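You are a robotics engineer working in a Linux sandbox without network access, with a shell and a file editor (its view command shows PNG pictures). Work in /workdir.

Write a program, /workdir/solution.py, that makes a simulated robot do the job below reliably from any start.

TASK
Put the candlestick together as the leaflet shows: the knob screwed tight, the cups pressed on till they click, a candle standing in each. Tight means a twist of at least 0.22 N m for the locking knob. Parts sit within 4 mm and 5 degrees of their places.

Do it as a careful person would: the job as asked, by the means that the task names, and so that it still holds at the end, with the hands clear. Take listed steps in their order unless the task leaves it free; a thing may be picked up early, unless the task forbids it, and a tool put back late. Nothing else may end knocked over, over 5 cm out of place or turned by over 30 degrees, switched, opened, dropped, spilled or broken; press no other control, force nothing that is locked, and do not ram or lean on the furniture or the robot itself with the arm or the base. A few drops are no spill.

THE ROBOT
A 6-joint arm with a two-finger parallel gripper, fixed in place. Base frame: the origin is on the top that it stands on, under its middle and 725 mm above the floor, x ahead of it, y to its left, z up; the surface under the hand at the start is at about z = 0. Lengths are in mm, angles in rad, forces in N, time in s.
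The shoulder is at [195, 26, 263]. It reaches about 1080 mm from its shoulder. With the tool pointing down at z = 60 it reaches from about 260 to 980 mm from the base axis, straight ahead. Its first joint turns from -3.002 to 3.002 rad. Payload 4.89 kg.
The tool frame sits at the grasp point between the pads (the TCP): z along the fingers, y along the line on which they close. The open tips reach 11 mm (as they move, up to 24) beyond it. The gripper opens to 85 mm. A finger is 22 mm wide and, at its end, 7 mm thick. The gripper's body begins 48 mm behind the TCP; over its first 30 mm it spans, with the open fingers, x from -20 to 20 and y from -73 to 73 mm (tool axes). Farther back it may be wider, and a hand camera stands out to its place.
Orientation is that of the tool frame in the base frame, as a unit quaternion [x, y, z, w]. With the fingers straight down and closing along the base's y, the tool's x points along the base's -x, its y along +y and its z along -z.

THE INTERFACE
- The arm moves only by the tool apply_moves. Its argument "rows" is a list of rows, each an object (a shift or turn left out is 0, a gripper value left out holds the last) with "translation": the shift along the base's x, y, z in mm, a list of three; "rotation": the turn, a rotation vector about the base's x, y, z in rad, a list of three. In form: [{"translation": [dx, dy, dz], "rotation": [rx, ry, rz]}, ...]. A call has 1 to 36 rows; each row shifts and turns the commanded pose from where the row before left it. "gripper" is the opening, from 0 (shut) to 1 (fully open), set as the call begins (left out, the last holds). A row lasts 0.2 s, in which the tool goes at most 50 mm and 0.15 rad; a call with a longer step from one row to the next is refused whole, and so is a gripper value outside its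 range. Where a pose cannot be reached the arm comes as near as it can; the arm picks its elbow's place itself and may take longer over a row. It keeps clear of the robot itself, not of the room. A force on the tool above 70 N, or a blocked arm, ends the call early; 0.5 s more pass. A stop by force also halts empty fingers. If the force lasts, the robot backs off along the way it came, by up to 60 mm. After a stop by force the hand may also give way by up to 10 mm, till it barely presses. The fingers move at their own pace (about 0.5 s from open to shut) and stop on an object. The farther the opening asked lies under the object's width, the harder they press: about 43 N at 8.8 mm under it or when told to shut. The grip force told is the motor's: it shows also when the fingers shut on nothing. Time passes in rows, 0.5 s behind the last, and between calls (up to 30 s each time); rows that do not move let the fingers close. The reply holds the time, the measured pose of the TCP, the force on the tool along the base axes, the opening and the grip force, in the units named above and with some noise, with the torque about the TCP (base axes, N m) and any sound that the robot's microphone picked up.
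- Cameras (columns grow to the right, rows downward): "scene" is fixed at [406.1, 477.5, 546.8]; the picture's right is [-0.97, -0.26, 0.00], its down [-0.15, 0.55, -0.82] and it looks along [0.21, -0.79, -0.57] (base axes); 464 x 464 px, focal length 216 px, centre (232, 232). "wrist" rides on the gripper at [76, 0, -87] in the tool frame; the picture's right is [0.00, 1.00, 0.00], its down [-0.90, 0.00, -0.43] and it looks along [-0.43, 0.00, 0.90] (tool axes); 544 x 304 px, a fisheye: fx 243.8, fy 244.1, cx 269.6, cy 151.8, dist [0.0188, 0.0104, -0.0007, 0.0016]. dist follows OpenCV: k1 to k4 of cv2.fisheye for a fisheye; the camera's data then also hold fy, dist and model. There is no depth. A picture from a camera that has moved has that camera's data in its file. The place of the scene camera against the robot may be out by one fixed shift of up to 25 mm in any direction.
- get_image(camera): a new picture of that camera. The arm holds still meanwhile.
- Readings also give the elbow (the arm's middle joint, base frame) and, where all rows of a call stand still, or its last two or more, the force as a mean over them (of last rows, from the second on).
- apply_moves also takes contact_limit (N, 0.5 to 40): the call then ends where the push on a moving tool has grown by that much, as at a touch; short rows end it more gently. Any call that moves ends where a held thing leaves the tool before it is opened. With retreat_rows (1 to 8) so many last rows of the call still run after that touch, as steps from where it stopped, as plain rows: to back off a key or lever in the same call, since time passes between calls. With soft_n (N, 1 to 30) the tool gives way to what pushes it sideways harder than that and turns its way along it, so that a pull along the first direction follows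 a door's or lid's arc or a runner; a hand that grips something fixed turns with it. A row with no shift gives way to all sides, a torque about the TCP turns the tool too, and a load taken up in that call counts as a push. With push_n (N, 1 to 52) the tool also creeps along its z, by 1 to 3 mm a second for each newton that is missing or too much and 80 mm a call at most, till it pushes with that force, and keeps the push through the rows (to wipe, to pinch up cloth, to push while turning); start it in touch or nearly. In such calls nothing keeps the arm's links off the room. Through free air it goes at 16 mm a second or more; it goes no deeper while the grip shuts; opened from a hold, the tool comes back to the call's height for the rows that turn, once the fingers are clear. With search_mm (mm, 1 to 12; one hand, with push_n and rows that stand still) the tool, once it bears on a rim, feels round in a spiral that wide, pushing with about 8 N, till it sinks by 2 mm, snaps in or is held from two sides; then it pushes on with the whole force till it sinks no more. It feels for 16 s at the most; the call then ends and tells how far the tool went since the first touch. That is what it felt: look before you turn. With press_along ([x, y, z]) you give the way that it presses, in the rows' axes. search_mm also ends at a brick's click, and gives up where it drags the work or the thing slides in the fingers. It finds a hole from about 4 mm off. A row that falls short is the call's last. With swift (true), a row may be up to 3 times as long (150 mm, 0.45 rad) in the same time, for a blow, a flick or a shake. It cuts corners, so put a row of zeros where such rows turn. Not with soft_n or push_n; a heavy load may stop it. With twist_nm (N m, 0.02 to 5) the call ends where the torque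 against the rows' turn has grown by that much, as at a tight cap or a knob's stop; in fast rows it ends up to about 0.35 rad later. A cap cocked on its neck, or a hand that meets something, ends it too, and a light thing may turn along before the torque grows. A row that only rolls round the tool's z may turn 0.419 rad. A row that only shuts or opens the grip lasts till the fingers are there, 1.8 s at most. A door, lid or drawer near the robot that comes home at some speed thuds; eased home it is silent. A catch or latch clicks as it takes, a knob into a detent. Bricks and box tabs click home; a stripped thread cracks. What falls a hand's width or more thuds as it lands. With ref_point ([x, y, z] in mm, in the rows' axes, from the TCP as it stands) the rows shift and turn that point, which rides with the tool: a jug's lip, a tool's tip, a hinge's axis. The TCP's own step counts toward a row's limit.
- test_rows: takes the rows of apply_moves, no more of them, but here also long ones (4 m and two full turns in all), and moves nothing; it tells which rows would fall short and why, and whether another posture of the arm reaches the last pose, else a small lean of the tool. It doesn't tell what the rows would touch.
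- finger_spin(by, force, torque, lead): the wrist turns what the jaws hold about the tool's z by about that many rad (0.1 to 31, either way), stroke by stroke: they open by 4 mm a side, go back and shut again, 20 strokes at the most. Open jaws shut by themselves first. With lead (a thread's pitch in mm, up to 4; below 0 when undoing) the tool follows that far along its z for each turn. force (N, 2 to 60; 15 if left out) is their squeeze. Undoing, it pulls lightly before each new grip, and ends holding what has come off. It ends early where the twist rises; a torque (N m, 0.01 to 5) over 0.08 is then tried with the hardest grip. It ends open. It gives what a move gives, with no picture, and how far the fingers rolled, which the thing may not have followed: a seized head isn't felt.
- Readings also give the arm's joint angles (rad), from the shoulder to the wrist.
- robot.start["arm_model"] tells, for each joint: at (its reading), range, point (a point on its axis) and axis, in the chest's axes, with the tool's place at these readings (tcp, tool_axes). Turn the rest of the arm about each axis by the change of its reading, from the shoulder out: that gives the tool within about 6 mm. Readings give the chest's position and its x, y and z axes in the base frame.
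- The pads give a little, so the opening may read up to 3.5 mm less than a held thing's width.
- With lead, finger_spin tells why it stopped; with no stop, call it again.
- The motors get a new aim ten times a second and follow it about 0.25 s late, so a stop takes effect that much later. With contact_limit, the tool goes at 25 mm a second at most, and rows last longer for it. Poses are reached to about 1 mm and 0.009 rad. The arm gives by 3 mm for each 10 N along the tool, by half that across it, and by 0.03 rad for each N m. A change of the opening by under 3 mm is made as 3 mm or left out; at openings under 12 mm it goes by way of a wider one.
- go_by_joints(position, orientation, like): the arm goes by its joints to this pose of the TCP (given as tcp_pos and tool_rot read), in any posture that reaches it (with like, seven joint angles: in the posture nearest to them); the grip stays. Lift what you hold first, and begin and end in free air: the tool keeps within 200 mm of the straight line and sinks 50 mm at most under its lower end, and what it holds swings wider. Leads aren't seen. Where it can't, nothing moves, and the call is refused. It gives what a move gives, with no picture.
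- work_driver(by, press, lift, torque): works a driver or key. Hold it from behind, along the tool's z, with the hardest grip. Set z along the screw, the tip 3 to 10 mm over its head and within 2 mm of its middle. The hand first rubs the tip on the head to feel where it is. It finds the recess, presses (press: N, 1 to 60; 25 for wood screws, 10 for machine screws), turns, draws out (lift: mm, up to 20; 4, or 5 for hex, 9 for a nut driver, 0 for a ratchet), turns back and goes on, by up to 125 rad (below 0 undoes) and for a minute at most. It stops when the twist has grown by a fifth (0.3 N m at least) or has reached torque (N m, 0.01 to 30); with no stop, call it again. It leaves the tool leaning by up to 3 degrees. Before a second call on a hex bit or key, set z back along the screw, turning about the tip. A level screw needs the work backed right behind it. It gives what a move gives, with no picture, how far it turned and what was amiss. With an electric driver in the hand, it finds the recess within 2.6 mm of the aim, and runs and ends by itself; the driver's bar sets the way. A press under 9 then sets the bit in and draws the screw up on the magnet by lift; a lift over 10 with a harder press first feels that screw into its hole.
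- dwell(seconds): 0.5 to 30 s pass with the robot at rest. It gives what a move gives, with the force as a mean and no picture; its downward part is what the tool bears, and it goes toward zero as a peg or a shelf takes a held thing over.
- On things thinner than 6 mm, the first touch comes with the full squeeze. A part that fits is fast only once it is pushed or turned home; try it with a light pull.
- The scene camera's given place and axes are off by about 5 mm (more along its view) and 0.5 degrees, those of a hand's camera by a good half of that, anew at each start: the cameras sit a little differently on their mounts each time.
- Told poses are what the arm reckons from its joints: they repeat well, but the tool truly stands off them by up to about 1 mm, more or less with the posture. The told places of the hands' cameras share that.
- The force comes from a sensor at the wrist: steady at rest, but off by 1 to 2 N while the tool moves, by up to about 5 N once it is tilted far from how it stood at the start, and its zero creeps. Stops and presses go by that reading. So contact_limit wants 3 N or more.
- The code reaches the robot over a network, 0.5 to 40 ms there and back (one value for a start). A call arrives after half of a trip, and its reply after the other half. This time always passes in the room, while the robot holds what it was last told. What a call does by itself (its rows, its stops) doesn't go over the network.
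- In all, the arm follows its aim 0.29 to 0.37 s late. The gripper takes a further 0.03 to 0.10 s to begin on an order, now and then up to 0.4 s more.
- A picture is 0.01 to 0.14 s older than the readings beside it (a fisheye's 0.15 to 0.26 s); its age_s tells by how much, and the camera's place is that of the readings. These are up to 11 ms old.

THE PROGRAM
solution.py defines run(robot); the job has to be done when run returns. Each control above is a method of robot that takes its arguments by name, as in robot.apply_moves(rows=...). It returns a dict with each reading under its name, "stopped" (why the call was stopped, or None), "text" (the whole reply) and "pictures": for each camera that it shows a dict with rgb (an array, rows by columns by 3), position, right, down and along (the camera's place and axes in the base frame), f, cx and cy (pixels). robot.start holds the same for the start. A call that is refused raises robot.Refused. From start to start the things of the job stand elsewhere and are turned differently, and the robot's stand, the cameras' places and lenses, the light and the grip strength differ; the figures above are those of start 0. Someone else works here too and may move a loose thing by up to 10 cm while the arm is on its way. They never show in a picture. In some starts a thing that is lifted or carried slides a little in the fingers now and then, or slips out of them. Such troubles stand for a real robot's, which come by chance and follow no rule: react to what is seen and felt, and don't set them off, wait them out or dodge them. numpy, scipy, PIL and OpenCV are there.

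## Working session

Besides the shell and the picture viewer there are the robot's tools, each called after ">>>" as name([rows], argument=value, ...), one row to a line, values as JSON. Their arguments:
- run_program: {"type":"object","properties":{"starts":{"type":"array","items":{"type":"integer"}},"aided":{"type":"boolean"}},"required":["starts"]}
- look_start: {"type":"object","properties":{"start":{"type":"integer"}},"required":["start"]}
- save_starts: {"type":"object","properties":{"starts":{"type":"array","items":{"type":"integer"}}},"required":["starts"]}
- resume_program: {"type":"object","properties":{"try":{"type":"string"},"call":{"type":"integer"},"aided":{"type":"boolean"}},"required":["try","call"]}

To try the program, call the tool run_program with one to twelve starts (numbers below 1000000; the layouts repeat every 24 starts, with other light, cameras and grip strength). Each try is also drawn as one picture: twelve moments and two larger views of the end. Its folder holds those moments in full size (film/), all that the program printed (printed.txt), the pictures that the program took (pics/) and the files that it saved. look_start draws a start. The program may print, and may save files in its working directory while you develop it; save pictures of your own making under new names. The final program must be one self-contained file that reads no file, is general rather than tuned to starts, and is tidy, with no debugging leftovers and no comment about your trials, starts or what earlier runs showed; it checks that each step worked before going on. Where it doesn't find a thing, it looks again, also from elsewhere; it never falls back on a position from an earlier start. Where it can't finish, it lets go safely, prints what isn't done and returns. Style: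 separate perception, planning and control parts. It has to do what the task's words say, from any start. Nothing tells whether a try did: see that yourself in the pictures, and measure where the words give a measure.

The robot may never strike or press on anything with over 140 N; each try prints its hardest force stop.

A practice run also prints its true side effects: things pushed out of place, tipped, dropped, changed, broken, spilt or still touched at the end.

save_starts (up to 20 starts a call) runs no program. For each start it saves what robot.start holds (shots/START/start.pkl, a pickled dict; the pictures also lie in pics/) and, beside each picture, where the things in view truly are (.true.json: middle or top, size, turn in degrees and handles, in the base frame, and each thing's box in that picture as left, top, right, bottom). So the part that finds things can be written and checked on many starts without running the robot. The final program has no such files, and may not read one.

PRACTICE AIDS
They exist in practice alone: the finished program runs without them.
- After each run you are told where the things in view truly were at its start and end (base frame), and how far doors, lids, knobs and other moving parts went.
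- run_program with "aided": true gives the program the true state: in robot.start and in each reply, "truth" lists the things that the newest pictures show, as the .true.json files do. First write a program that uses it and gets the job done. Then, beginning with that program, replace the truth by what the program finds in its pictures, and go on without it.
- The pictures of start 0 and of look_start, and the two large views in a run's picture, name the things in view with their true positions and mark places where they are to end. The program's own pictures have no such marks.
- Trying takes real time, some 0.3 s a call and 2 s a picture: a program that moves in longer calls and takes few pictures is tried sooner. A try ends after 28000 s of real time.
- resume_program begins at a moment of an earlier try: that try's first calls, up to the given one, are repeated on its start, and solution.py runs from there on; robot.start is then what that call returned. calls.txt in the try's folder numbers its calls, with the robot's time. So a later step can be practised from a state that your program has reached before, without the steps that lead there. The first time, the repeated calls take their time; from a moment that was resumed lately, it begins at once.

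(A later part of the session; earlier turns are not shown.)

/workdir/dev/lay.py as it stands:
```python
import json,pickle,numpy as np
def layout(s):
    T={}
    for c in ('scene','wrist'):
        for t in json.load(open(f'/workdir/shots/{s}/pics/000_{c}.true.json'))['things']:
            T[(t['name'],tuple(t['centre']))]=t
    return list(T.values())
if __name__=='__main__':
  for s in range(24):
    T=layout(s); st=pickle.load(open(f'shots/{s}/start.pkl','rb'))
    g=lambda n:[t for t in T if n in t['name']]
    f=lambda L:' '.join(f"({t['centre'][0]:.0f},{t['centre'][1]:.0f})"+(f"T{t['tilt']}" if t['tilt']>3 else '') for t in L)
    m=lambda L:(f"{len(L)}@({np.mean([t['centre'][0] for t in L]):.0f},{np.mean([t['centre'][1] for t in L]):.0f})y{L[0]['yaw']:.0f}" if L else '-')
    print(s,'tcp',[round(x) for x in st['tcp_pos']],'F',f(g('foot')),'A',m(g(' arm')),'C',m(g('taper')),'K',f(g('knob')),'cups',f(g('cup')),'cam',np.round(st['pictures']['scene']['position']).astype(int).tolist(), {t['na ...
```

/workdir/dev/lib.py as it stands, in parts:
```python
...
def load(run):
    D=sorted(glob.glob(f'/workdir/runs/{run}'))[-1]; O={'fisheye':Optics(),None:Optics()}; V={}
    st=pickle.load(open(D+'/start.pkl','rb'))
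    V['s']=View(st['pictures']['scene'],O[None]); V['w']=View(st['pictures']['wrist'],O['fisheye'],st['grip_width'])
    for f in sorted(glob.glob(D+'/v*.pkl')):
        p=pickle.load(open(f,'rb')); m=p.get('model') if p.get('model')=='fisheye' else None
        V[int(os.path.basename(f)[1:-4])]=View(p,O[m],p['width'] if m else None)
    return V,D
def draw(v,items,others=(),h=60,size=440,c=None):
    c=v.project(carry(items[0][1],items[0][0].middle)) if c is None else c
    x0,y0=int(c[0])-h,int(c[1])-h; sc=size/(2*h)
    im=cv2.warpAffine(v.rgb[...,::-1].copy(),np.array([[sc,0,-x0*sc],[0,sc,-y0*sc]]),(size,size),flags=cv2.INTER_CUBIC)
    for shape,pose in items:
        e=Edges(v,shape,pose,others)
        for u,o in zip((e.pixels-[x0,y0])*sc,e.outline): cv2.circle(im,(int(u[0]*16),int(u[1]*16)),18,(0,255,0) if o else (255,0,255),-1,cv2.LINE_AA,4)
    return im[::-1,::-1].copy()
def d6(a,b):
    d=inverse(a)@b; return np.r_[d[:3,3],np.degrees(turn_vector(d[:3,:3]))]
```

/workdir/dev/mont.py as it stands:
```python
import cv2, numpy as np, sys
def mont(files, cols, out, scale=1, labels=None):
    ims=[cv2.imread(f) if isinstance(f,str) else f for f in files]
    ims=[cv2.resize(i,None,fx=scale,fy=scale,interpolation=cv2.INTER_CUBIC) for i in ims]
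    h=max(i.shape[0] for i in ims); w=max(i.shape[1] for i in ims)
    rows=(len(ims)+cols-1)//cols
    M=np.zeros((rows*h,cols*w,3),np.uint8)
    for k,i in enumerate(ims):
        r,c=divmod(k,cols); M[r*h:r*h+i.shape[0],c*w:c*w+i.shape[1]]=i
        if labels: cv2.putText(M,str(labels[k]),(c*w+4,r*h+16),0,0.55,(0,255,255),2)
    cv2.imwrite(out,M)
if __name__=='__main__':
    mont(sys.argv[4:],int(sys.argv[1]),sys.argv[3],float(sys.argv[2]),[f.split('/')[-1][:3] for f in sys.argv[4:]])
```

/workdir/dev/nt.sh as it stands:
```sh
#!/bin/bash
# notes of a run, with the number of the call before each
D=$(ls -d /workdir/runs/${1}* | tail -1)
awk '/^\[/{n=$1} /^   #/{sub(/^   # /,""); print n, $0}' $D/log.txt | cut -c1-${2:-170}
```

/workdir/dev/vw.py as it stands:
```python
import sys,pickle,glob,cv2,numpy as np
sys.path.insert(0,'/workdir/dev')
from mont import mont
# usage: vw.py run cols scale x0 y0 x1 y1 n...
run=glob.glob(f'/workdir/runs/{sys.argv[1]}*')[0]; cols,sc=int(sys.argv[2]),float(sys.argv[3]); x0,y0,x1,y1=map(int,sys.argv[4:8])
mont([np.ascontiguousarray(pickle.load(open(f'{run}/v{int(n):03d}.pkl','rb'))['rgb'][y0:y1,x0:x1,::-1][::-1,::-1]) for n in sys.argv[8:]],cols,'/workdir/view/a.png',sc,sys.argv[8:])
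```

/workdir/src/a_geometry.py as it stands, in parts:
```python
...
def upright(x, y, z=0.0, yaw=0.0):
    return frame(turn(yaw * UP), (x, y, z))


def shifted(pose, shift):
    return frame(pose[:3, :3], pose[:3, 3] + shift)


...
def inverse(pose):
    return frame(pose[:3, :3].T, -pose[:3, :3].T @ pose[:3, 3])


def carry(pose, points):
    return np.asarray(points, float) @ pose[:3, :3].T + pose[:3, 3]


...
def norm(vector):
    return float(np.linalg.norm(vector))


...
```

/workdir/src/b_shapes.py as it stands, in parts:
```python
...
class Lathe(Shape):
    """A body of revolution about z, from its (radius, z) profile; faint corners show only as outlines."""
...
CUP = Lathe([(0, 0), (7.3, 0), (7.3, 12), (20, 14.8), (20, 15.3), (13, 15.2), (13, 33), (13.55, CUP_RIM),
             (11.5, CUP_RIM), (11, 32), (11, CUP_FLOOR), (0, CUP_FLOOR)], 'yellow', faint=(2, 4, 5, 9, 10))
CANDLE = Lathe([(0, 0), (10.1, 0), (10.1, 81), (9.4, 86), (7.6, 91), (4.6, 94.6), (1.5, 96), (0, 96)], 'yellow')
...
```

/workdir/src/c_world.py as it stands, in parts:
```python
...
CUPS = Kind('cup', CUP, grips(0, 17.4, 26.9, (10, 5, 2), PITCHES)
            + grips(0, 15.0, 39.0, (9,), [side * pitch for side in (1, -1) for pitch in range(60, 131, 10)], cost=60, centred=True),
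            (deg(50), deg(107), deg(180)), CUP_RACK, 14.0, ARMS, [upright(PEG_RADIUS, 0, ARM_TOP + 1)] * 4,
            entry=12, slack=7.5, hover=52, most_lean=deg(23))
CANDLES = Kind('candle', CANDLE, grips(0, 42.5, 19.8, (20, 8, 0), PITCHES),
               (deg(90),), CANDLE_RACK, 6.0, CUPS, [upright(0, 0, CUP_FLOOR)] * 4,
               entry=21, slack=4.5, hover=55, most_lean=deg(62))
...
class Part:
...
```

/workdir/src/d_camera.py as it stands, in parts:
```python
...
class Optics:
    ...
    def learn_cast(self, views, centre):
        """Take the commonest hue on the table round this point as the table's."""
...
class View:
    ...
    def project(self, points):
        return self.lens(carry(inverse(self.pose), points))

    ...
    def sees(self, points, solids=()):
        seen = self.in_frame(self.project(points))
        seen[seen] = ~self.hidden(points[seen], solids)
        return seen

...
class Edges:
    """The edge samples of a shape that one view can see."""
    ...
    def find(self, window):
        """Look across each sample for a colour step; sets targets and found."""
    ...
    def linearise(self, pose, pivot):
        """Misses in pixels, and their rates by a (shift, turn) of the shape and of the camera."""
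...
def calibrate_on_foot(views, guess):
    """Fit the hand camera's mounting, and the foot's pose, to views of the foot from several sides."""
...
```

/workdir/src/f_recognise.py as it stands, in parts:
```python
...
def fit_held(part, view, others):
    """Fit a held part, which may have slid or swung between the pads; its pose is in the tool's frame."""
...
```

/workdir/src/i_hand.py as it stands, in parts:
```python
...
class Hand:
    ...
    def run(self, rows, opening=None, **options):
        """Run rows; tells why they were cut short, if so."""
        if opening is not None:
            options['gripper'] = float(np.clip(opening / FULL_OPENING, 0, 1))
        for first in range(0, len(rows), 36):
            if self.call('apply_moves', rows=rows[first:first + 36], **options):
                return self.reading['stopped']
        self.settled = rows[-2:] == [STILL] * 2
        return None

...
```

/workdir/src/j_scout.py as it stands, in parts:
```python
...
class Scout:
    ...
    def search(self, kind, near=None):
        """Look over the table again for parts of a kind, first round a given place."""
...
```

```bash
cd /workdir; grep -v "test rows\|\] test\|picture" runs/013_start9/log.txt | awk -F'[][]' '/^\[/{n=$2} (n>=160&&n<=176)||(n>=214&&n<=221)||(n>=232&&n<=239)||(n>=250&&n<=258)||(n>=327&&n<=331)' | cut -c1-330 | sed 's/apply_moves//; s/the commanded pose is now the measured one//g; s/| hardest.*//'; python3 dev/vw.py 013_start9 4 1.6 160 40 380 260 162 176 216 222 233 240 251 259
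```

```text
[160] t=345.4  4 {} p=[126.5, -301.7, 89.9] F=[0.7, -0.2, -0.5] M=[0.02, 0.12, -0.04] w=26.9 g=29.7 stopped=None 
[162] t=349.0  14 {} p=[531.1, -154.1, 198.3] F=[-0.1, -0.8, -0.1] M=[0.11, -0.01, -0.03] w=26.9 g=30.0 stopped=None mean force: [0.61, -0.23, 0.54]
   # held cup 0.88 [-3.7 -0.0 2.7] [-0.0 -3.0 -0.0]
   # carrier 3 0.81 [0.6 -1.4 -1.8] [0.1 -1.0 0.6]
[164] t=350.8  4 {} p=[532.4, -151.3, 165.0] F=[0.6, -0.2, 0.3] M=[0.04, 0.07, 0.01] w=26.9 g=29.9 stopped=None 
[165] t=352.4  6 {'contact_limit': 5} p=[533.8, -151.4, 155.2] F=[0.5, -0.9, 2.3] M=[0.18, 0.04, -0.03] w=26.9 g=30.1 stopped=stopped in row 5: the force on the tool changed by as much as was asked; the commanded pose now lies on the row's line, as far along as the tool got stopped in row 5: the force on the tool chan
   # insert cup 7.37 [0.9 -0.4]
[166] t=354.9  9 {'contact_limit': 25} p=[534.5, -150.5, 149.8] F=[1.9, 3.6, 21.4] M=[0.16, 0.17, -0.02] w=26.9 g=29.7 stopped=None 
[167] t=355.9  2 {} p=[533.8, -150.3, 150.1] F=[0.9, -0.2, 7.1] M=[0.08, 0.08, 0.0] w=26.9 g=29.9 stopped=None 
[168] t=357.0  2 {} p=[533.7, -150.2, 150.5] F=[0.2, -0.1, 2.3] M=[0.07, 0.03, 0.0] w=26.9 g=29.6 stopped=None 
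[169] t=360.0  11 {'contact_limit': 31} p=[535.2, -151.4, 149.9] F=[0.7, -0.1, 5.3] M=[0.05, 0.04, -0.01] w=26.9 g=29.7 stopped=stopped in row 11: the force on the tool changed by as much as was asked; the commanded pose now lies on the row's line, as far along as the tool got stopped in row 11: the force on the tool 
[170] t=361.1  2 {} p=[534.0, -150.4, 150.4] F=[0.5, -0.7, 0.7] M=[0.04, 0.05, 0.0] w=26.9 g=29.6 stopped=None 
[171] t=364.1  12 {'contact_limit': 37} p=[536.2, -152.2, 148.2] F=[-0.9, -2.2, 36.4] M=[-0.09, 0.43, 0.01] w=26.9 g=30.1 stopped=None 
[172] t=365.2  2 {} p=[534.6, -150.6, 149.4] F=[2.3, -0.1, 14.7] M=[0.23, 0.13, -0.05] w=26.9 g=29.7 stopped=None 
[173] t=366.2  2 {} p=[533.8, -150.6, 149.8] F=[0.9, -1.9, 4.4] M=[0.2, 0.12, -0.03] w=26.9 g=29.6 stopped=None 
[174] t=367.3  2 {} p=[533.8, -150.5, 150.1] F=[0.4, -1.6, 1.7] M=[0.23, 0.06, -0.04] w=26.9 g=29.6 stopped=None 
[175] t=368.5  2 {'gripper': 0.528235294117647} p=[533.8, -150.5, 149.2] F=[0.6, -0.7, 0.9] M=[0.12, 0.08, -0.02] w=44.8 g=0.1 stopped=None mean force: [0.69, -1.06, 0.95] | heard: thud
[176] t=370.1  5 {} p=[541.2, -145.3, 219.3] F=[0.6, -0.3, -0.5] M=[0.03, 0.09, -0.02] w=44.8 g=0.0 stopped=None mean force: [0.29, -0.15, -0.02]
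   # SETBACK a cup did not go fast
[214] t=425.7  18 {} p=[512.7, 64.2, 196.0] F=[0.3, 0.6, -0.3] M=[-0.09, 0.04, 0.0] w=26.9 g=29.9 stopped=None mean force: [0.78, 1.22, -0.19]
   # held cup 0.85 [-1.0 0.1 0.2] [0.1 -1.5 -0.0]
   # carrier 1 0.82 [-0.2 -0.5 -0.7] [-0.1 -0.2 0.2]
[216] t=427.5  4 {} p=[511.9, 63.0, 160.1] F=[0.6, -0.2, 0.3] M=[0.03, 0.07, 0.01] w=26.9 g=29.9 stopped=None 
[217] t=428.9  5 {'contact_limit': 5} p=[512.9, 63.3, 152.3] F=[1.2, -0.6, 0.3] M=[0.08, 0.18, -0.01] w=26.9 g=30.0 stopped=stopped in row 4: the force on the tool changed by as much as was asked; the commanded pose now lies on the row's line, as far along as the tool got stopped in row 4: the force on the tool change
   # insert cup 8.84 [0.5 0.4]
[218] t=431.5  2 {'push_n': 10, 'search_mm': 2.5, 'press_along': [0, 0, -1]} p=[512.9, 63.6, 143.9] F=[0.5, 0.1, 1.9] M=[-0.04, 0.06, 0.01] w=26.9 g=29.8 stopped=stopped in row 2: it sank and bears again, or is held from two sides;  mean force: [0.73, 1.62, 5.61] | the tool we
   # searched 0.44 [0.5 0.7]
[219] t=434.0  9 {'contact_limit': 25} p=[513.1, 64.0, 141.5] F=[0.1, -0.9, 1.7] M=[0.07, -0.02, -0.02] w=26.9 g=29.9 stopped=stopped in row 9: the force on the tool changed by as much as was asked; the commanded pose now lies on the row's line, as far along as the tool got heard: snap | stopped in row 9: the force on
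[220] t=435.2  2 {'gripper': 0.528235294117647} p=[513.1, 64.0, 141.5] F=[0.5, 0.3, 0.5] M=[-0.03, 0.06, 0.01] w=44.8 g=0.1 stopped=None mean force: [0.35, 0.07, 0.61]
[221] t=436.9  5 {} p=[512.9, 64.3, 211.1] F=[1.0, -0.9, -0.4] M=[0.12, 0.15, -0.01] w=44.8 g=0.1 stopped=None mean force: [0.28, -0.67, -0.05]
   # confirm cup 1 0.78 [0.7 -0.3 -0.9] 0.95
[233] t=452.1  4 {} p=[526.3, -153.7, 160.6] F=[0.2, -0.6, -0.2] M=[0.09, 0.04, 0.02] w=26.9 g=29.1 stopped=None 
[234] t=453.6  5 {'contact_limit': 5} p=[527.0, -153.1, 152.5] F=[0.3, 0.3, 2.1] M=[-0.02, 0.02, 0.01] w=26.9 g=29.4 stopped=stopped in row 5: the force on the tool changed by as much as was asked; the commanded pose now lies on the row's line, as far along as the tool got stopped in row 5: the force on the tool chang
   # insert cup 8.51 [0.3 0.3]
[235] t=458.8  2 {'push_n': 10, 'search_mm': 2.5, 'press_along': [0, 0, -1]} p=[528.2, -155.0, 142.6] F=[0.5, 0.3, 2.7] M=[0.06, 0.08, 0.02] w=26.9 g=29.1 stopped=stopped in row 2: it sank and bears again, or is held from two sides;  mean force: [-0.12, 0.45, 6.55] | the tool 
   # searched -1.39 [1.5 -1.6]
[236] t=461.4  9 {'contact_limit': 25} p=[528.8, -155.0, 140.0] F=[2.0, 0.9, 3.7] M=[0.04, 0.08, -0.05] w=26.9 g=29.5 stopped=stopped in row 9: the force on the tool changed by as much as was asked; the commanded pose now lies on the row's line, as far along as the tool got heard: snap | stopped in row 9: the force on
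[237] t=462.4  2 {} p=[528.6, -154.9, 140.3] F=[1.7, 0.0, 0.6] M=[-0.09, 0.04, -0.04] w=26.9 g=29.7 stopped=None 
[238] t=463.7  2 {'gripper': 0.528235294117647} p=[528.7, -154.9, 140.2] F=[1.0, -0.8, 0.7] M=[0.1, 0.15, 0.01] w=44.8 g=0.0 stopped=None mean force: [1.04, -0.5, 0.51]
[239] t=465.3  5 {} p=[530.4, -156.5, 210.1] F=[1.1, 0.4, 0.3] M=[-0.06, 0.17, -0.01] w=44.8 g=0.1 stopped=None mean force: [0.49, 0.48, 0.54]
   # confirm cup 3 0.79 [0.8 0.2 -0.6] 0.63
[251] t=481.7  4 {} p=[632.3, -42.9, 164.0] F=[-0.5, 0.4, -1.2] M=[-0.05, 0.03, -0.08] w=26.9 g=29.7 stopped=None 
[252] t=483.5  5 {'contact_limit': 5} p=[633.2, -42.7, 149.3] F=[-0.3, -0.4, 1.1] M=[0.02, 0.01, -0.11] w=26.9 g=29.7 stopped=stopped in row 5: the force on the tool changed by as much as was asked; the commanded pose now lies on the row's line, as far along as the tool got stopped in row 5: the force on the tool chan
   # insert cup 1.85 [0.7 0.2]
[253] t=485.9  9 {'contact_limit': 25} p=[633.8, -43.4, 143.4] F=[-2.0, 1.5, 21.2] M=[-0.02, 0.09, -0.17] w=26.9 g=30.0 stopped=None heard: snap
[254] t=486.9  2 {} p=[633.3, -42.4, 143.9] F=[3.1, -1.2, 3.9] M=[0.01, -0.11, -0.08] w=26.9 g=29.6 stopped=None 
[255] t=488.0  2 {} p=[633.2, -42.4, 144.0] F=[2.2, -0.8, 3.0] M=[0.01, -0.13, -0.09] w=26.9 g=29.6 stopped=None 
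[256] t=489.0  2 {} p=[633.2, -42.4, 144.1] F=[-0.5, -0.5, 0.2] M=[0.02, -0.12, -0.08] w=26.9 g=29.8 stopped=None 
[257] t=490.3  2 {'gripper': 0.528235294117647} p=[633.3, -42.4, 144.0] F=[-0.8, -0.4, -0.4] M=[0.03, -0.02, -0.14] w=44.8 g=0.0 stopped=None mean force: [-0.79, -0.33, -0.12]
[258] t=491.9  5 {} p=[648.5, -64.9, 208.3] F=[-1.0, 0.2, -0.8] M=[-0.02, -0.04, -0.12] w=44.8 g=0.0 stopped=None mean force: [-0.91, 0.05, -0.44]
   # confirm cup 0 0.64 [-0.4 -0.8 -3.9] 3.97
[328] t=597.9  3 {} p=[510.5, 54.8, 207.2] F=[0.3, 0.5, 0.2] M=[-0.11, 0.05, -0.01] w=19.8 g=29.7 stopped=None 
[329] t=599.7  8 {'contact_limit': 5} p=[510.9, 55.5, 191.7] F=[0.8, 0.1, -0.5] M=[0.04, -0.03, 0.0] w=19.8 g=29.6 stopped=stopped in row 6: the force on the tool changed by as much as was asked; the commanded pose now lies on the row's line, as far along as the tool got stopped in row 6: the force on the tool changed
   # insert candle 10.92 [0.2 0.7]
[330] t=609.2  2 {'push_n': 10, 'search_mm': 2.5, 'press_along': [0, 0, -1]} p=[510.9, 59.2, 184.1] F=[0.9, 0.3, 1.0] M=[-0.09, 0.02, 0.0] w=19.8 g=29.6 stopped=stopped in row 2: it sank and bears again, or is held from two sides;  mean force: [0.31, 2.28, 7.37] | the tool wen
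   # searched 3.32 [0.2 4.4]
[331] t=610.5  2 {'gripper': 0.4447058823529411} p=[510.9, 59.2, 184.1] F=[0.4, 0.4, 0.4] M=[-0.08, 0.05, 0.0] w=37.8 g=0.0 stopped=None mean force: [0.41, 0.33, 0.45]Traceback (most recent call last):
  File "/workdir/dev/vw.py", line 6, in <module>
    mont([np.ascontiguousarray(pickle.load(open(f'{run}/v{int(n):03d}.pkl','rb'))['rgb'][y0:y1,x0:x1,::-1][::-1,::-1]) for n in sys.argv[8:]],cols,'/workdir/view/a.png',sc,sys.argv[8:])
                                           ~~~~^^^^^^^^^^^^^^^^^^^^^^^^^^^^^^^^^
FileNotFoundError: [Errno 2] No such file or directory: '/workdir/runs/013_start9/v162.pkl'
```

```bash
cd /workdir; for s in 0 13 20; do echo == $s; dev/nt.sh 013_start$s 130 | grep "insert\|searched\|SETBACK\|held\|carrier\|examined\|put down" | grep -v "move fell" | sed 's/^\(\S*\) held/\n\1 held/' | tr '\n' '~' | sed 's/~~/\n/g; s/~\[[0-9]*\]/;/g; s/^~//'; echo; done
```

```text
== 0
; held arm 0.91 [0.5 0.0 0.6] [-0.0 0.5 0.1]; carrier 3 0.95 [0.3 0.2 0.1] [0.0 0.0 -0.1]; insert arm 0.32 [0.0 -0.5]
[47] held arm 0.89 [-0.4 0.2 0.5] [0.3 -0.0 -0.1]; carrier 0 0.93 [-0.1 -0.0 0.0] [-0.0 -0.0 -0.1]; insert arm -0.42 [-0.3 -0.2]
[62] held arm 0.86 [0.3 -0.0 -1.0] [-0.0 0.1 0.1]; carrier 2 0.95 [0.1 -0.2 0.0] [0.0 -0.0 0.3]; insert arm 1.55 [-0.3 0.5]
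[78] held arm 0.87 [-0.3 0.1 1.0] [0.3 0.6 -0.1]; carrier 1 0.88 [-0.2 0.1 -0.0] [0.0 0.0 -0.3]; insert arm -0.12 [0.2 -0.4]
[93] held knob 0.78 [-0.4 0.1 -0.3] [-0.0 0.3 0.0]; carrier 0 0.93 [-0.3 0.1 0.0] [0.0 0.0 0.3]; insert knob 8.34 [0.1 0.4]
[146] held cup 0.81 [-2.1 0.2 1.3] [0.1 -0.9 -0.0]; carrier 2 0.77 [-0.9 -0.4 -0.8] [-0.2 -0.0 -0.1]; insert cup -0.50 [0.1 -0.8]
[163] held cup 0.82 [-1.7 0.0 0.5] [-0.1 -2.0 0.0]; carrier 3 0.80 [-0.4 -1.2 -0.6] [-0.8 -0.3 0.3]; insert cup 7.20 [0.2 -0.4]
[182] held cup 0.83 [-1.8 0.2 0.6] [-0.1 -1.5 -0.0]; carrier 0 0.82 [1.0 -0.8 -1.2] [-0.1 -0.7 0.1]; insert cup 6.83 [0.7 0.3]
[202] held cup 0.73 [1.8 -0.1 -4.9] [0.0 -2.7 0.0]; carrier 1 0.71 [-0.0 -0.5 -0.6] [-0.1 -0.4 0.4]
[205] held cup 0.70 [0.2 -0.1 -0.2] [0.0 0.3 0.0]; carrier 1 0.71 [-0.3 0.5 0.3] [0.3 0.3 -0.1]; insert cup 6.90 [-0.3 -0.2]
[221] held candle 0.87 [1.1 -0.1 -1.9] [0.1 -3.7 -0.0]; carrier 0 0.76 [-0.0 -0.6 -0.4] [-1.0 -0.2 0.0]; insert candle 1.39 [0.3 -0.1]~
== 13
; held arm 0.88 [-0.6 -0.0 -0.7] [0.0 0.6 -0.1]; carrier 0 0.98 [-0.1 0.1 0.0] [-0.0 0.0 0.0]; insert arm 1.12 [-0.0 -0.1]
[47] held arm 0.88 [-0.1 0.2 -0.6] [0.0 0.7 -0.1]; carrier 3 0.94 [0.3 -0.1 0.0] [0.0 -0.0 0.1]; insert arm 1.06 [-0.2 0.1]
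[62] held arm 0.91 [-1.5 0.3 -0.3] [0.0 0.1 0.1]; carrier 1 0.95 [0.1 0.2 0.0] [-0.0 -0.0 0.1]; insert arm 0.23 [-0.3 -0.2]
[77] held arm 0.87 [-1.2 -0.1 0.5] [-0.1 0.7 0.0]; carrier 2 0.93 [0.1 0.1 -0.0] [0.0 -0.0 -0.1]; insert arm -0.10 [-0.2 -0.1]
[92] held knob 0.77 [0.1 0.1 -0.3] [-0.2 0.6 0.0]; carrier 0 0.96 [-0.3 -0.2 0.0] [-0.0 0.0 -0.1]; insert knob 8.39 [0.1 -0.1]
[145] held cup 0.82 [-1.9 0.1 0.4] [0.0 -2.2 0.0]; carrier 2 0.84 [-0.5 -0.1 -0.1] [0.2 0.0 0.2]; insert cup 10.43 [-0.3 0.5]; searched 0.83 [0.6 -1.2]
[162] held cup 0.80 [-1.9 0.2 0.6] [0.1 -1.8 -0.0]; carrier 3 0.72 [-0.8 -1.2 -0.4] [-0.2 -0.3 0.2]; insert cup 8.67 [0.3 -0.0]; searched -0.93 [2.4 -1.5]; SETBACK the grip on a cup is 15 mm wide; examined cup 0.00 [411.7 -188.8 12.2] 2.17; SETBACK a cup is not where it was
[213] held cup 0.79 [-2.2 0.1 1.1] [-0.1 -2.2 -0.0]; carrier 1 0.82 [0.2 -0.6 -1.1] [-0.1 -0.4 0.3]; insert cup 9.94 [-0.1 -0.1]; searched -0.96 [-0.0 0.7]
[229] held cup 0.88 [-3.2 0.1 1.7] [-0.1 -3.1 -0.0]; carrier 0 0.77 [-0.6 0.8 -0.7] [0.1 -0.1 -0.0]; insert cup 8.34 [1.2 -0.2]; searched -1.36 [2.5 1.5]
[247] held candle 0.88 [-0.7 -0.0 -0.7] [0.0 -1.2 -0.0]; carrier 3 0.82 [1.1 1.9 -0.3] [0.9 -0.4 -0.0]; insert candle -0.39 [0.3 -0.1]
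[262] held candle 0.67 [0.0 -0.1 -1.8] [0.0 -1.7 0.0]; carrier 0 0.82 [0.5 -2.3 -0.2] [-0.0 -1.0 0.0]; insert candle 0.86 [0.7 0.4]
[277] held candle 0.88 [-0.0 0.1 -1.2] [-0.0 -1.8 -0.0]; carrier 1 0.78 [0.5 0.3 -0.3] [-0.9 0.0 0.0]; insert candle 1.72 [0.6 0.0]
[295] held candle 0.71 [1.0 -0.3 3.9] [0.1 -6.1 0.0]; carrier 2 0.82 [-0.3 0.2 -0.0] [0.3 1.1 -0.0]
[298] held candle 0.75 [3.0 0.2 -0.7] [-0.1 -0.4 -0.0]; carrier 2 0.83 [0.2 -0.2 -0.3] [-0.1 -0.0 0.0]; insert candle 1.97 [-0.2 -0.4]; examined candle 0.83 [442.6 -63.3 165.0] 0.36~
== 20
; held arm 0.89 [-0.4 -0.0 2.1] [0.4 0.8 -0.1]; carrier 3 0.93 [-0.2 -0.2 0.0] [0.0 -0.0 -0.1]; insert arm -1.23 [-0.1 -0.1]
[47] held arm 0.91 [-0.2 -0.1 1.2] [0.2 1.2 -0.1]; carrier 2 0.96 [-0.1 0.2 0.1] [-0.0 -0.0 0.1]; insert arm 18.70 [0.1 0.2]; searched -2.00 [-2.7 0.5]
[63] held arm 0.89 [-0.5 -0.1 1.3] [0.0 0.8 -0.1]; carrier 0 0.92 [-1.8 -0.4 0.0] [0.0 0.0 -1.1]; insert arm 0.12 [0.1 0.2]
[78] held arm 0.91 [0.0 -0.1 1.1] [0.1 0.4 -0.1]; carrier 1 0.86 [-0.2 0.3 0.0] [0.0 -0.0 0.3]; insert arm -0.79 [-0.3 0.5]
[93] held knob 0.83 [-0.7 -0.3 0.1] [0.1 -0.1 -0.0]; carrier 0 0.94 [-0.0 -0.3 0.0] [0.0 -0.0 -0.0]; insert knob 9.59 [0.4 0.3]
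[151] held cup 0.71 [-1.6 -0.3 1.5] [0.1 -1.4 -0.0]; carrier 0 0.75 [-0.2 0.1 -1.0] [-0.3 -0.3 0.0]; insert cup -0.28 [0.6 0.1]
[170] held cup 0.89 [-2.2 -0.3 1.6] [-0.0 -2.4 0.0]; carrier 3 0.79 [0.8 0.6 -1.3] [0.0 -0.8 -0.2]; insert cup -1.46 [0.7 -0.6]
[189] held cup 0.85 [-1.1 -0.2 1.4] [0.1 -1.0 0.0]; carrier 1 0.79 [0.4 0.3 -1.4] [0.1 -0.6 0.3]; insert cup 8.56 [0.6 0.8]; searched 0.16 [0.3 1.5]
[206] held cup 0.89 [-0.4 -0.3 0.5] [0.0 -0.8 0.0]; carrier 2 0.83 [1.1 -0.1 -1.3] [-0.1 -0.8 -0.2]; insert cup -0.23 [-0.4 -0.1]
[222] held candle 0.85 [0.5 -0.2 2.9] [0.1 -4.0 0.0]; carrier 2 0.89 [0.4 0.3 -0.1] [0.3 -0.8 -0.0]; insert candle -2.27 [-0.5 -0.2]
[237] held candle 0.87 [1.0 -0.3 -1.8] [0.2 -2.9 -0.0]; carrier 0 0.81 [-0.9 -1.5 -0.2] [-0.2 0.7 -0.0]; insert candle 2.10 [1.0 -0.5]
[252] held candle 0.88 [-0.8 -0.1 1.4] [0.1 -2.1 0.0]; carrier 1 0.78 [0.8 1.2 -0.2] [0.8 0.4 -0.0]; insert candle -0.88 [-0.2 -0.8]
[267] held candle 0.82 [0.2 -0.3 2.0] [0.2 -4.4 0.0]; carrier 3 0.85 [-0.7 -1.9 -0.0] [-0.9 0.1 -0.0]
[270] held candle 0.84 [1.6 -0.1 -1.3] [0.1 -1.3 -0.0]; carrier 3 0.83 [-0.1 0.3 -0.3] [-0.1 -0.2 -0.0]; insert candle 3.10 [0.0 -0.5]~
```

```bash
cd /workdir/dev; cat >> lib.py <<'E'
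def calibrated(run):
    import re
    V,D=load(run); ks=[k for k in V if not isinstance(k,str)]
    start=V['w'].tool[:3,3]; V['w'].optics.learn_cast([V[k] for k in ks[:2]],start)
    m=re.search(r'# foot \[(.*?)\]',open(D+'/log.txt').read()); g=[float(x) for x in m.group(1).split()]
    fit=calibrate_on_foot([V[k] for k in ks[2:5]],upright(g[0],g[1]))
    return V,D,fit.pose
E
cat > t14.py <<'E'
from lib import *
ims=[]
for run,ns in (('013_start13',(145,162,229)),('013_start20',(170,))):
    V,D,foot=calibrated(run)
    for n in ns:
        v=V[n]; g=[g for g in CUPS.grips if g.family[1:3]==(10,0)][0]; held=inverse(g.pose)
        f=fit_held(Part(CUPS,held),v,[]); print(n,f.quality,d6(held,f.pose))
        c=v.project(carry(v.tool@held,CUP.middle))
        ims+=[draw(v,[],c=c,h=45),draw(v,[(CUP,v.tool@held)],c=c,h=45),draw(v,[(CUP,v.tool@f.pose)],c=c,h=45)]
mont(ims[:9],3,'../view/a.png',1.0)
E
python3 t14.py
```

```text
145 0.8524590163934426 [ 1.91  0.1  -0.78  0.   -2.15  0.  ]
162 0.8333333333333334 [ 2.16  0.16 -0.59 -0.1  -1.73  0.02]
229 0.8793103448275862 [ 3.6   0.07 -1.14  0.08 -2.88  0.01]
170 0.8955223880597015 [ 3.75 -0.3  -1.93  0.04 -2.51 -0.  ]
```

View /workdir/view/a.png

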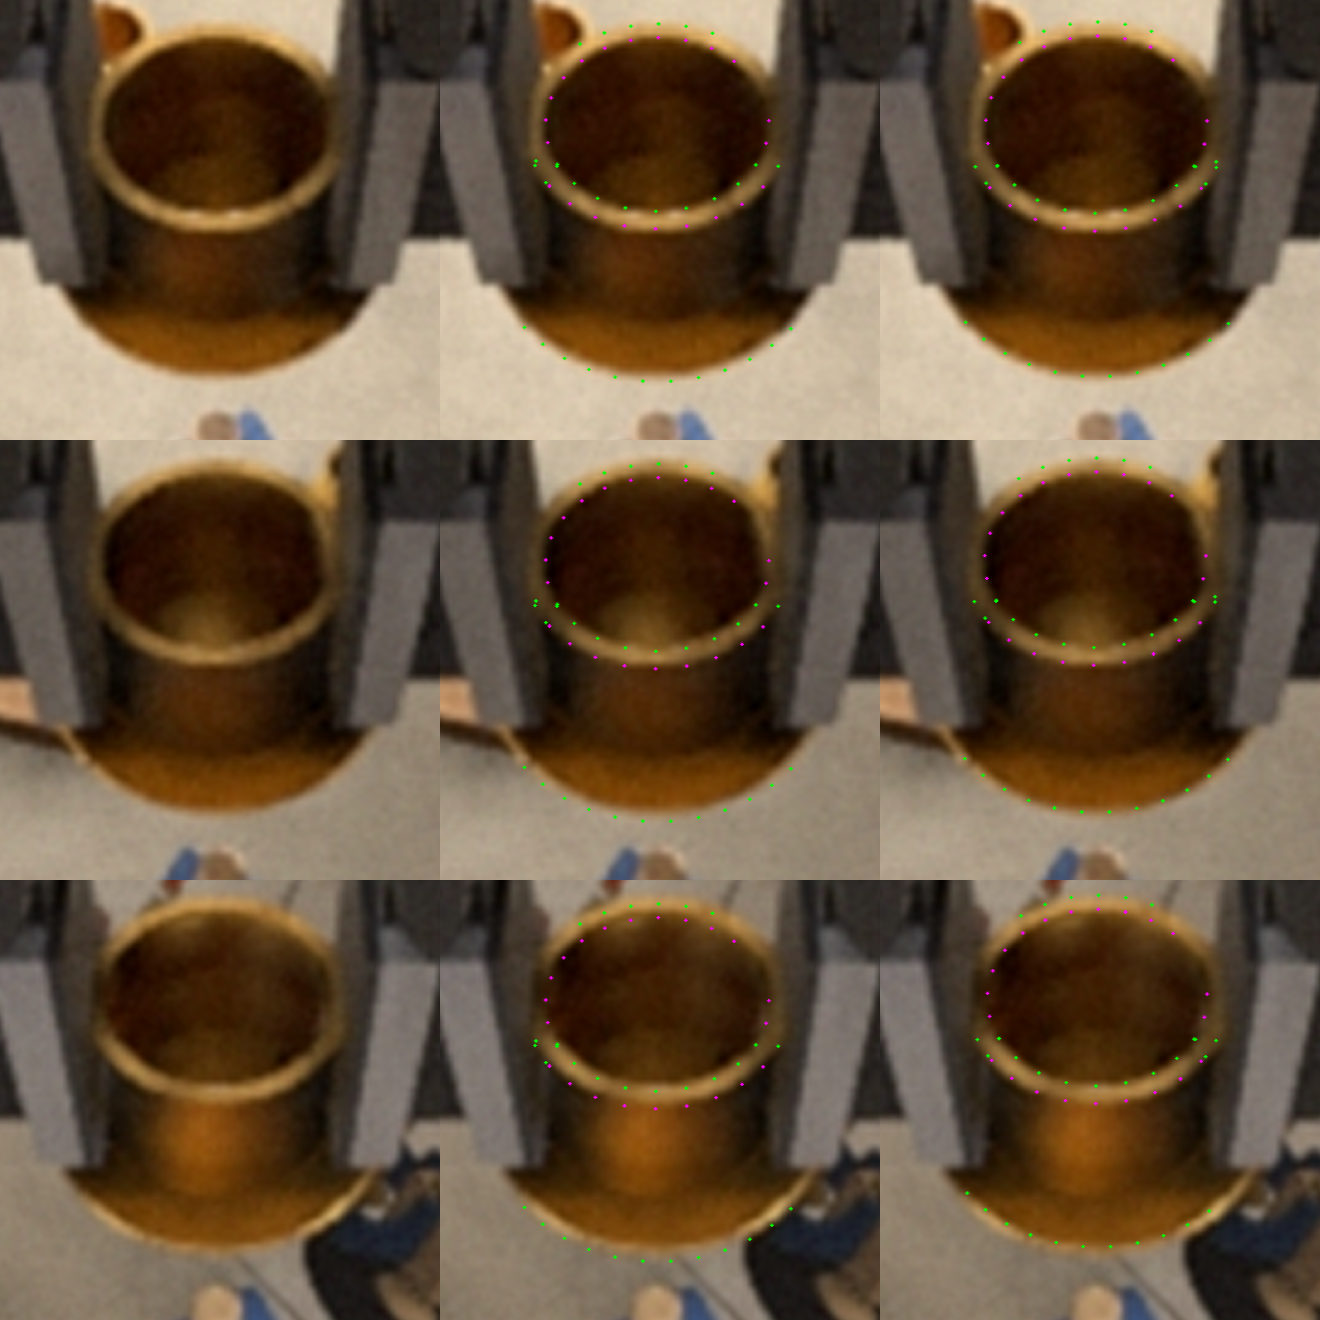

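```bash
cd /workdir/dev; cat t11.py | head -40; ls ../runs/012_start0 | tr '\n' ' '; head -c 600 ../runs/012_start0/log.txt | head -3; grep -h "#" ../runs/012_start0/log.txt | head -20 | cut -c1-150; python3 -c "
import pickle
T=pickle.load(open('../runs/013_start20/v170.pkl','rb'))['truth']
for t in T[:30]:
  if 'cup' in t['name'] or 'taper' in t['name']: print(t)
" | head -5
```

```text
from lib import *
for run in sys.argv[1:]:
    V,D=load(run); T=pickle.load(open(D+'/truth.pkl','rb'))
    O=V[2].optics; O.error,O.cast,foot,leaf=pickle.load(open(D+'/cal.pkl','rb'))
    L,H=pickle.load(open(D+'/inv.pkl','rb')); K={k.name:k for k in KINDS}
    w=World(); w.foot=foot; w.fixtures={LEAFLET:leaf,WALL:leaf}; w.holders.update({K[n].holder:h for n,h in H.items() if h is not None})
    w.loose=[Part(K[n],p,s) for n,p,s in L]; print(run)
    for p in w.loose:
        if p.kind is not CUPS: continue
        e=min([t for t in T if p.kind.name in t['name'] and 'holder' not in t['name']],key=lambda t:norm(p.middle[:2]-t['centre'][:2]))
        vs=sorted([V[k] for k in V if isinstance(k,int) and k>17],key=lambda v:norm(v.project(np.array(e['centre']))-v.centre)+norm(v.eye-e['centre']))
        f=fit_resting(p.kind,p.pose,vs[:1],w.solids(p)); o=f"  {p.kind.name} T{e['tilt']} z{e['foot_top_z'][0]:.0f} d{norm(vs[0].eye-e['centre']):.0f} e0 {norm(p.middle-e['centre']):.0f} q{f.quality:.2f} e{norm(carry(f.pose,p.kind.shape.middle)-e['centre']):.1f}"
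        if e['tilt']:
            t0=time.time(); f=fit_anyhow(p.kind,p.pose,vs[:3],w.solids(p)); o+=f" | any q{f.quality:.2f} e{norm(carry(f.pose,p.kind.shape.middle)-e['centre']):.1f} tilt {np.degrees(tilt_of(f.pose)):.0f} {time.time()-t0:.0f}s"
            pickle.dump(levelled(CUP,f.pose),open(f'/tmp/any_{run}_{e["tilt"]}.pkl','wb')); cv2.imwrite(f'/tmp/any_{run}_{e["tilt"]}.png',np.hstack([draw(v,[(CUP,f.pose)],h=35,size=280) for v in vs[:3]]))
        print(o)
cal.pkl calls.txt film film.png inv.pkl log.txt pics printed.txt solution.py start.pkl truth.pkl v002.pkl v004.pkl v005.pkl v007.pkl v009.pkl v011.pkl v013.pkl v015.pkl v017.pkl v019.pkl v021.pkl v023.pkl v025.pkl v027.pkl [1] t=2.9 apply_moves 9 {'gripper': 0.16470588235294117} p=[282.8, -443.1, 400.3] F=[0.0, 1.0, -0.5] M=[-0.12, 0.02, 0.0] w=13.6 g=0.0 stopped=None mean force: [-0.13, 0.71, -0.25]
   # miss [ 0.1 -0.4  0.3]
[2] picture wrist
   # miss [ 0.1 -0.4  0.3]
   # miss [-0.7  0.5 -0.3]
   # miss [ 0.46 -0.21 -0.1 ]
   # miss [-0.62  0.22 -0.3 ]
   # miss [-0.01  0.19  0.3 ]
   # miss [0.29 0.35 0.08]
   # miss [-0.04 -0.6  -0.74]
   # miss [-0.19 -0.09  0.16]
   # miss [-0.2  0.2 -0.1]
   # miss [ 0.2 -0.6  0.6]
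   # miss [-0.3  0.4 -0.6]
   # miss [0.6 0.  0.3]
   # miss [-0.3 -0.1 -0.3]
{'name': 'taper candle', 'centre': [386.0, -375.0, 54.0], 'size': [20.0, 20.0, 96.0], 'yaw': 163.0, 'tilt': 0, 'foot_top_z': [6.0, 102.0]}
{'name': 'taper candle', 'centre': [338.0, -361.0, 54.0], 'size': [20.0, 20.0, 96.0], 'yaw': 163.0, 'tilt': 0, 'foot_top_z': [6.0, 102.0]}
{'name': 'taper candle', 'centre': [290.0, -346.0, 54.0], 'size': [20.0, 20.0, 96.0], 'yaw': 163.0, 'tilt': 0, 'foot_top_z': [6.0, 102.0]}
{'name': 'taper candle', 'centre': [243.0, -332.0, 54.0], 'size': [20.0, 20.0, 96.0], 'yaw': 163.0, 'tilt': 0, 'foot_top_z': [6.0, 102.0]}
{'name': 'candle cup', 'centre': [708.0, -66.0, 120.0], 'size': [40.0, 40.0, 35.0], 'yaw': -59.0, 'tilt': 0, 'foot_top_z': [102.0, 138.0]}
```

```bash
cd /workdir/dev; cat > t15.py <<'E'
from lib import *
import re
obs={'cup':[], 'candle':[]}
for run in ('013_start0','013_start9','013_start13','013_start20'):
    V,D,foot=calibrated(run); log=open(D+'/log.txt').read().split('\n'); n=0; fam=None; T0=None
    for l in log:
        m=re.match(r'\[(\d+)\] picture',l)
        if m: n=int(m.group(1))
        m=re.match(r'   # pick (cup|candle) \(0 (\d+) (-?\d+) None .*\[(.*)\]$',l)
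        if m:
            K=CUPS if m.group(1)=='cup' else CANDLES; fam=(int(m.group(2)),int(m.group(3))); c=[float(x) for x in m.group(4).split()]
            if abs(c[2]-(17.5 if K is CUPS else 54))>1: fam=None; continue
            pose=upright(c[0],c[1],0 if K is CUPS else 6)
            vs=[V[k] for k in V if not isinstance(k,str) and k<=n and n-k<1000 and norm(V[k].eye-c)<300 and V[k].sees(np.array([c]))[0]]
            obs[K.name].append(('rest',vs,pose))
        m=re.match(r'   # held (cup|candle)',l)
        if m and fam:
            g=[g for g in K.grips if g.family[1:3]==fam][0]
            obs[K.name].append(('held',[V[n]],V[n].tool@inverse(g.pose))); fam=None
pickle.dump(obs,open('/tmp/obs.pkl','wb'),protocol=4) if 0 else None
for name,S in (('cup',CUP),('candle',CANDLE)):
    prof=S.profile.copy(); O=obs[name]; poses=[o[2].copy() for o in O]; tot=np.zeros((len(O),3)); N=len(prof)
    print(name,len(O),sum(len(o[1]) for o in O))
    for it in range(6):
        sh=Lathe([tuple(p) for p in prof],'yellow',S.faint,1.5); A=[];b=[];W=[]
        for i,(ty,vs,_) in enumerate(O):
            for v in vs:
                e=Edges(v,sh,poses[i]).find(2.5 if it<3 else 1.5)
                if not len(e.local): continue
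                miss,rs,_=e.linearise(poses[i],poses[i][:3,3]); loc=rs[:,:3]@poses[i][:3,:3]
                r=np.hypot(*e.local[:,:2].T); rz=np.c_[r,e.local[:,2]]; rr=(loc[:,:2]*e.local[:,:2]).sum(1)/r
                a=np.zeros((len(miss),2*N+3*len(O)))
                for j in range(len(miss)):
                    d=np.linalg.norm(prof-rz[j],axis=1); k=d.argmin()
                    if d[k]<1e-3: a[j,2*k]=rr[j]; a[j,2*k+1]=loc[j,2]
                    else:
                        k=np.argmin([abs(norm(prof[k]-rz[j])+norm(prof[k+1]-rz[j])-norm(prof[k]-prof[k+1])) for k in range(N-1)]); f=norm(prof[k]-rz[j])/norm(prof[k]-prof[k+1])
                        a[j,2*k]=rr[j]*(1-f); a[j,2*k+2]=rr[j]*f
                a[:,2*N+3*i:2*N+3*i+3]=loc; A.append(a); b.append(miss); W.append(e.strength/(1+(miss/.6)**2)/.5)
        A,b,W=np.vstack(A),np.concatenate(b),np.concatenate(W)
        sp=np.r_[np.tile([.7,.7],N),np.concatenate([[.6,.3,.6] if o[0]=='held' else [2,2,.3] for o in O])]
        x0=np.r_[(prof-S.profile).ravel(),tot.ravel()]
        st=np.linalg.solve(A.T@(A*W[:,None])+np.diag(sp**-2),A.T@(W*b)-x0/sp**2)
        prof=prof+st[:2*N].reshape(-1,2); d=st[2*N:].reshape(-1,3); tot+=d
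        poses=[shifted(p,p[:3,:3]@x) for p,x in zip(poses,d)]
    print(np.c_[S.profile,prof,np.abs(A[:,:2*N]).astype(bool).sum(0).reshape(-1,2)]); print('inl',np.mean(np.abs(b)<.5)); print(tot[[o[0]=='held' for o in O]].T)
E
python3 t15.py
```

```text
cup 33 60
[[   0.      0.      0.      0.      0.      0.  ]
 [   7.3     0.      7.51    0.63  136.    134.  ]
 [   7.3    12.      7.33   12.      2.      0.  ]
 [  20.     14.8    18.81   13.78  376.    376.  ]
 [  20.     15.3    19.8    15.8  3694.   3694.  ]
 [  13.     15.2    12.81   14.25 1965.   1534.  ]
 [  13.     33.     12.47   30.97  814.    383.  ]
 [  13.55   35.1    12.66   33.21 2597.   2597.  ]
 [  11.5    35.1    11.55   35.19 2819.   2819.  ]
 [  11.     32.     11.52   32.23  171.    171.  ]
 [  11.     15.2    12.33   14.52 1446.   1446.  ]
 [   0.     15.2     0.     15.2     0.      0.  ]]
inl 0.507911974681681
[[ 0.07  0.11 -0.23 -1.15  1.25 -0.25  0.7  -0.16 -0.08  0.23  0.37  0.67 -0.03  0.9  -0.56 -0.11]
 [ 0.06 -0.04  0.08  0.16 -0.05  0.13 -0.08  0.12  0.08  0.15 -0.   -0.05 -0.16 -0.32 -0.13 -0.24]
 [ 0.8   0.2  -0.19  2.41 -0.33  0.46  0.71  0.51 -0.    0.48 -0.2   0.28  0.4  -0.33 -0.39  0.32]]
candle 26 55
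[[   0.      0.      0.      0.      0.      0.  ]
 [  10.1     0.     10.04    2.39 3015.   1033.  ]
 [  10.1    81.     10.27   81.05 2260.    214.  ]
 [   9.4    86.      9.3    84.93  249.     70.  ]
 [   7.6    91.      7.07   91.86  387.    272.  ]
 [   4.6    94.6     4.89   94.01   31.     21.  ]
 [   1.5    96.      1.14   96.9   521.    511.  ]
 [   0.     96.      0.     96.      0.      0.  ]]
inl 0.6160298229263746
[[ 0.6   0.55 -0.49 -0.61  0.26  0.28  0.29  0.34  0.55  0.63  1.07  0.49  0.98]
 [-0.13  0.01 -0.23 -0.12 -0.03 -0.05 -0.08  0.14 -0.12 -0.23 -0.32 -0.21 -0.3 ]
 [-0.17  0.33 -0.36  0.35  0.13 -0.01  0.31  0.05  0.16  0.41  0.12  0.02 -0.23]]
```

```bash
cd /workdir/dev; cat > t14.py <<'E'
from lib import *
ims=[]
for run,ns in (('013_start13',(247,277)),('013_start20',(222,))):
    V,D,foot=calibrated(run)
    for n in ns:
        v=V[n]; g=[g for g in CANDLES.grips if g.family[1:3]==(20,0)][0]; held=inverse(g.pose)
        f=fit_held(Part(CANDLES,held),v,[]); print(n,f.quality,d6(held,f.pose))
        c=v.project(carry(v.tool@held,CANDLE.middle+[0,0,10]))
        ims+=[draw(v,[],c=c,h=95),draw(v,[(CANDLE,v.tool@held)],c=c,h=95),draw(v,[(CANDLE,v.tool@f.pose)],c=c,h=95)]
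mont(ims[:9],3,'../view/a.png',1.0)
E
python3 t14.py
```

```text
247 0.875 [ 1.8  -0.03 -1.09 -0.06 -0.52 -0.  ]
277 0.8857142857142857 [ 3.18  0.21 -3.46  0.07 -5.97  0.  ]
222 0.875 [ 1.84 -0.34  0.83 -0.1  -2.77 -0.  ]
```

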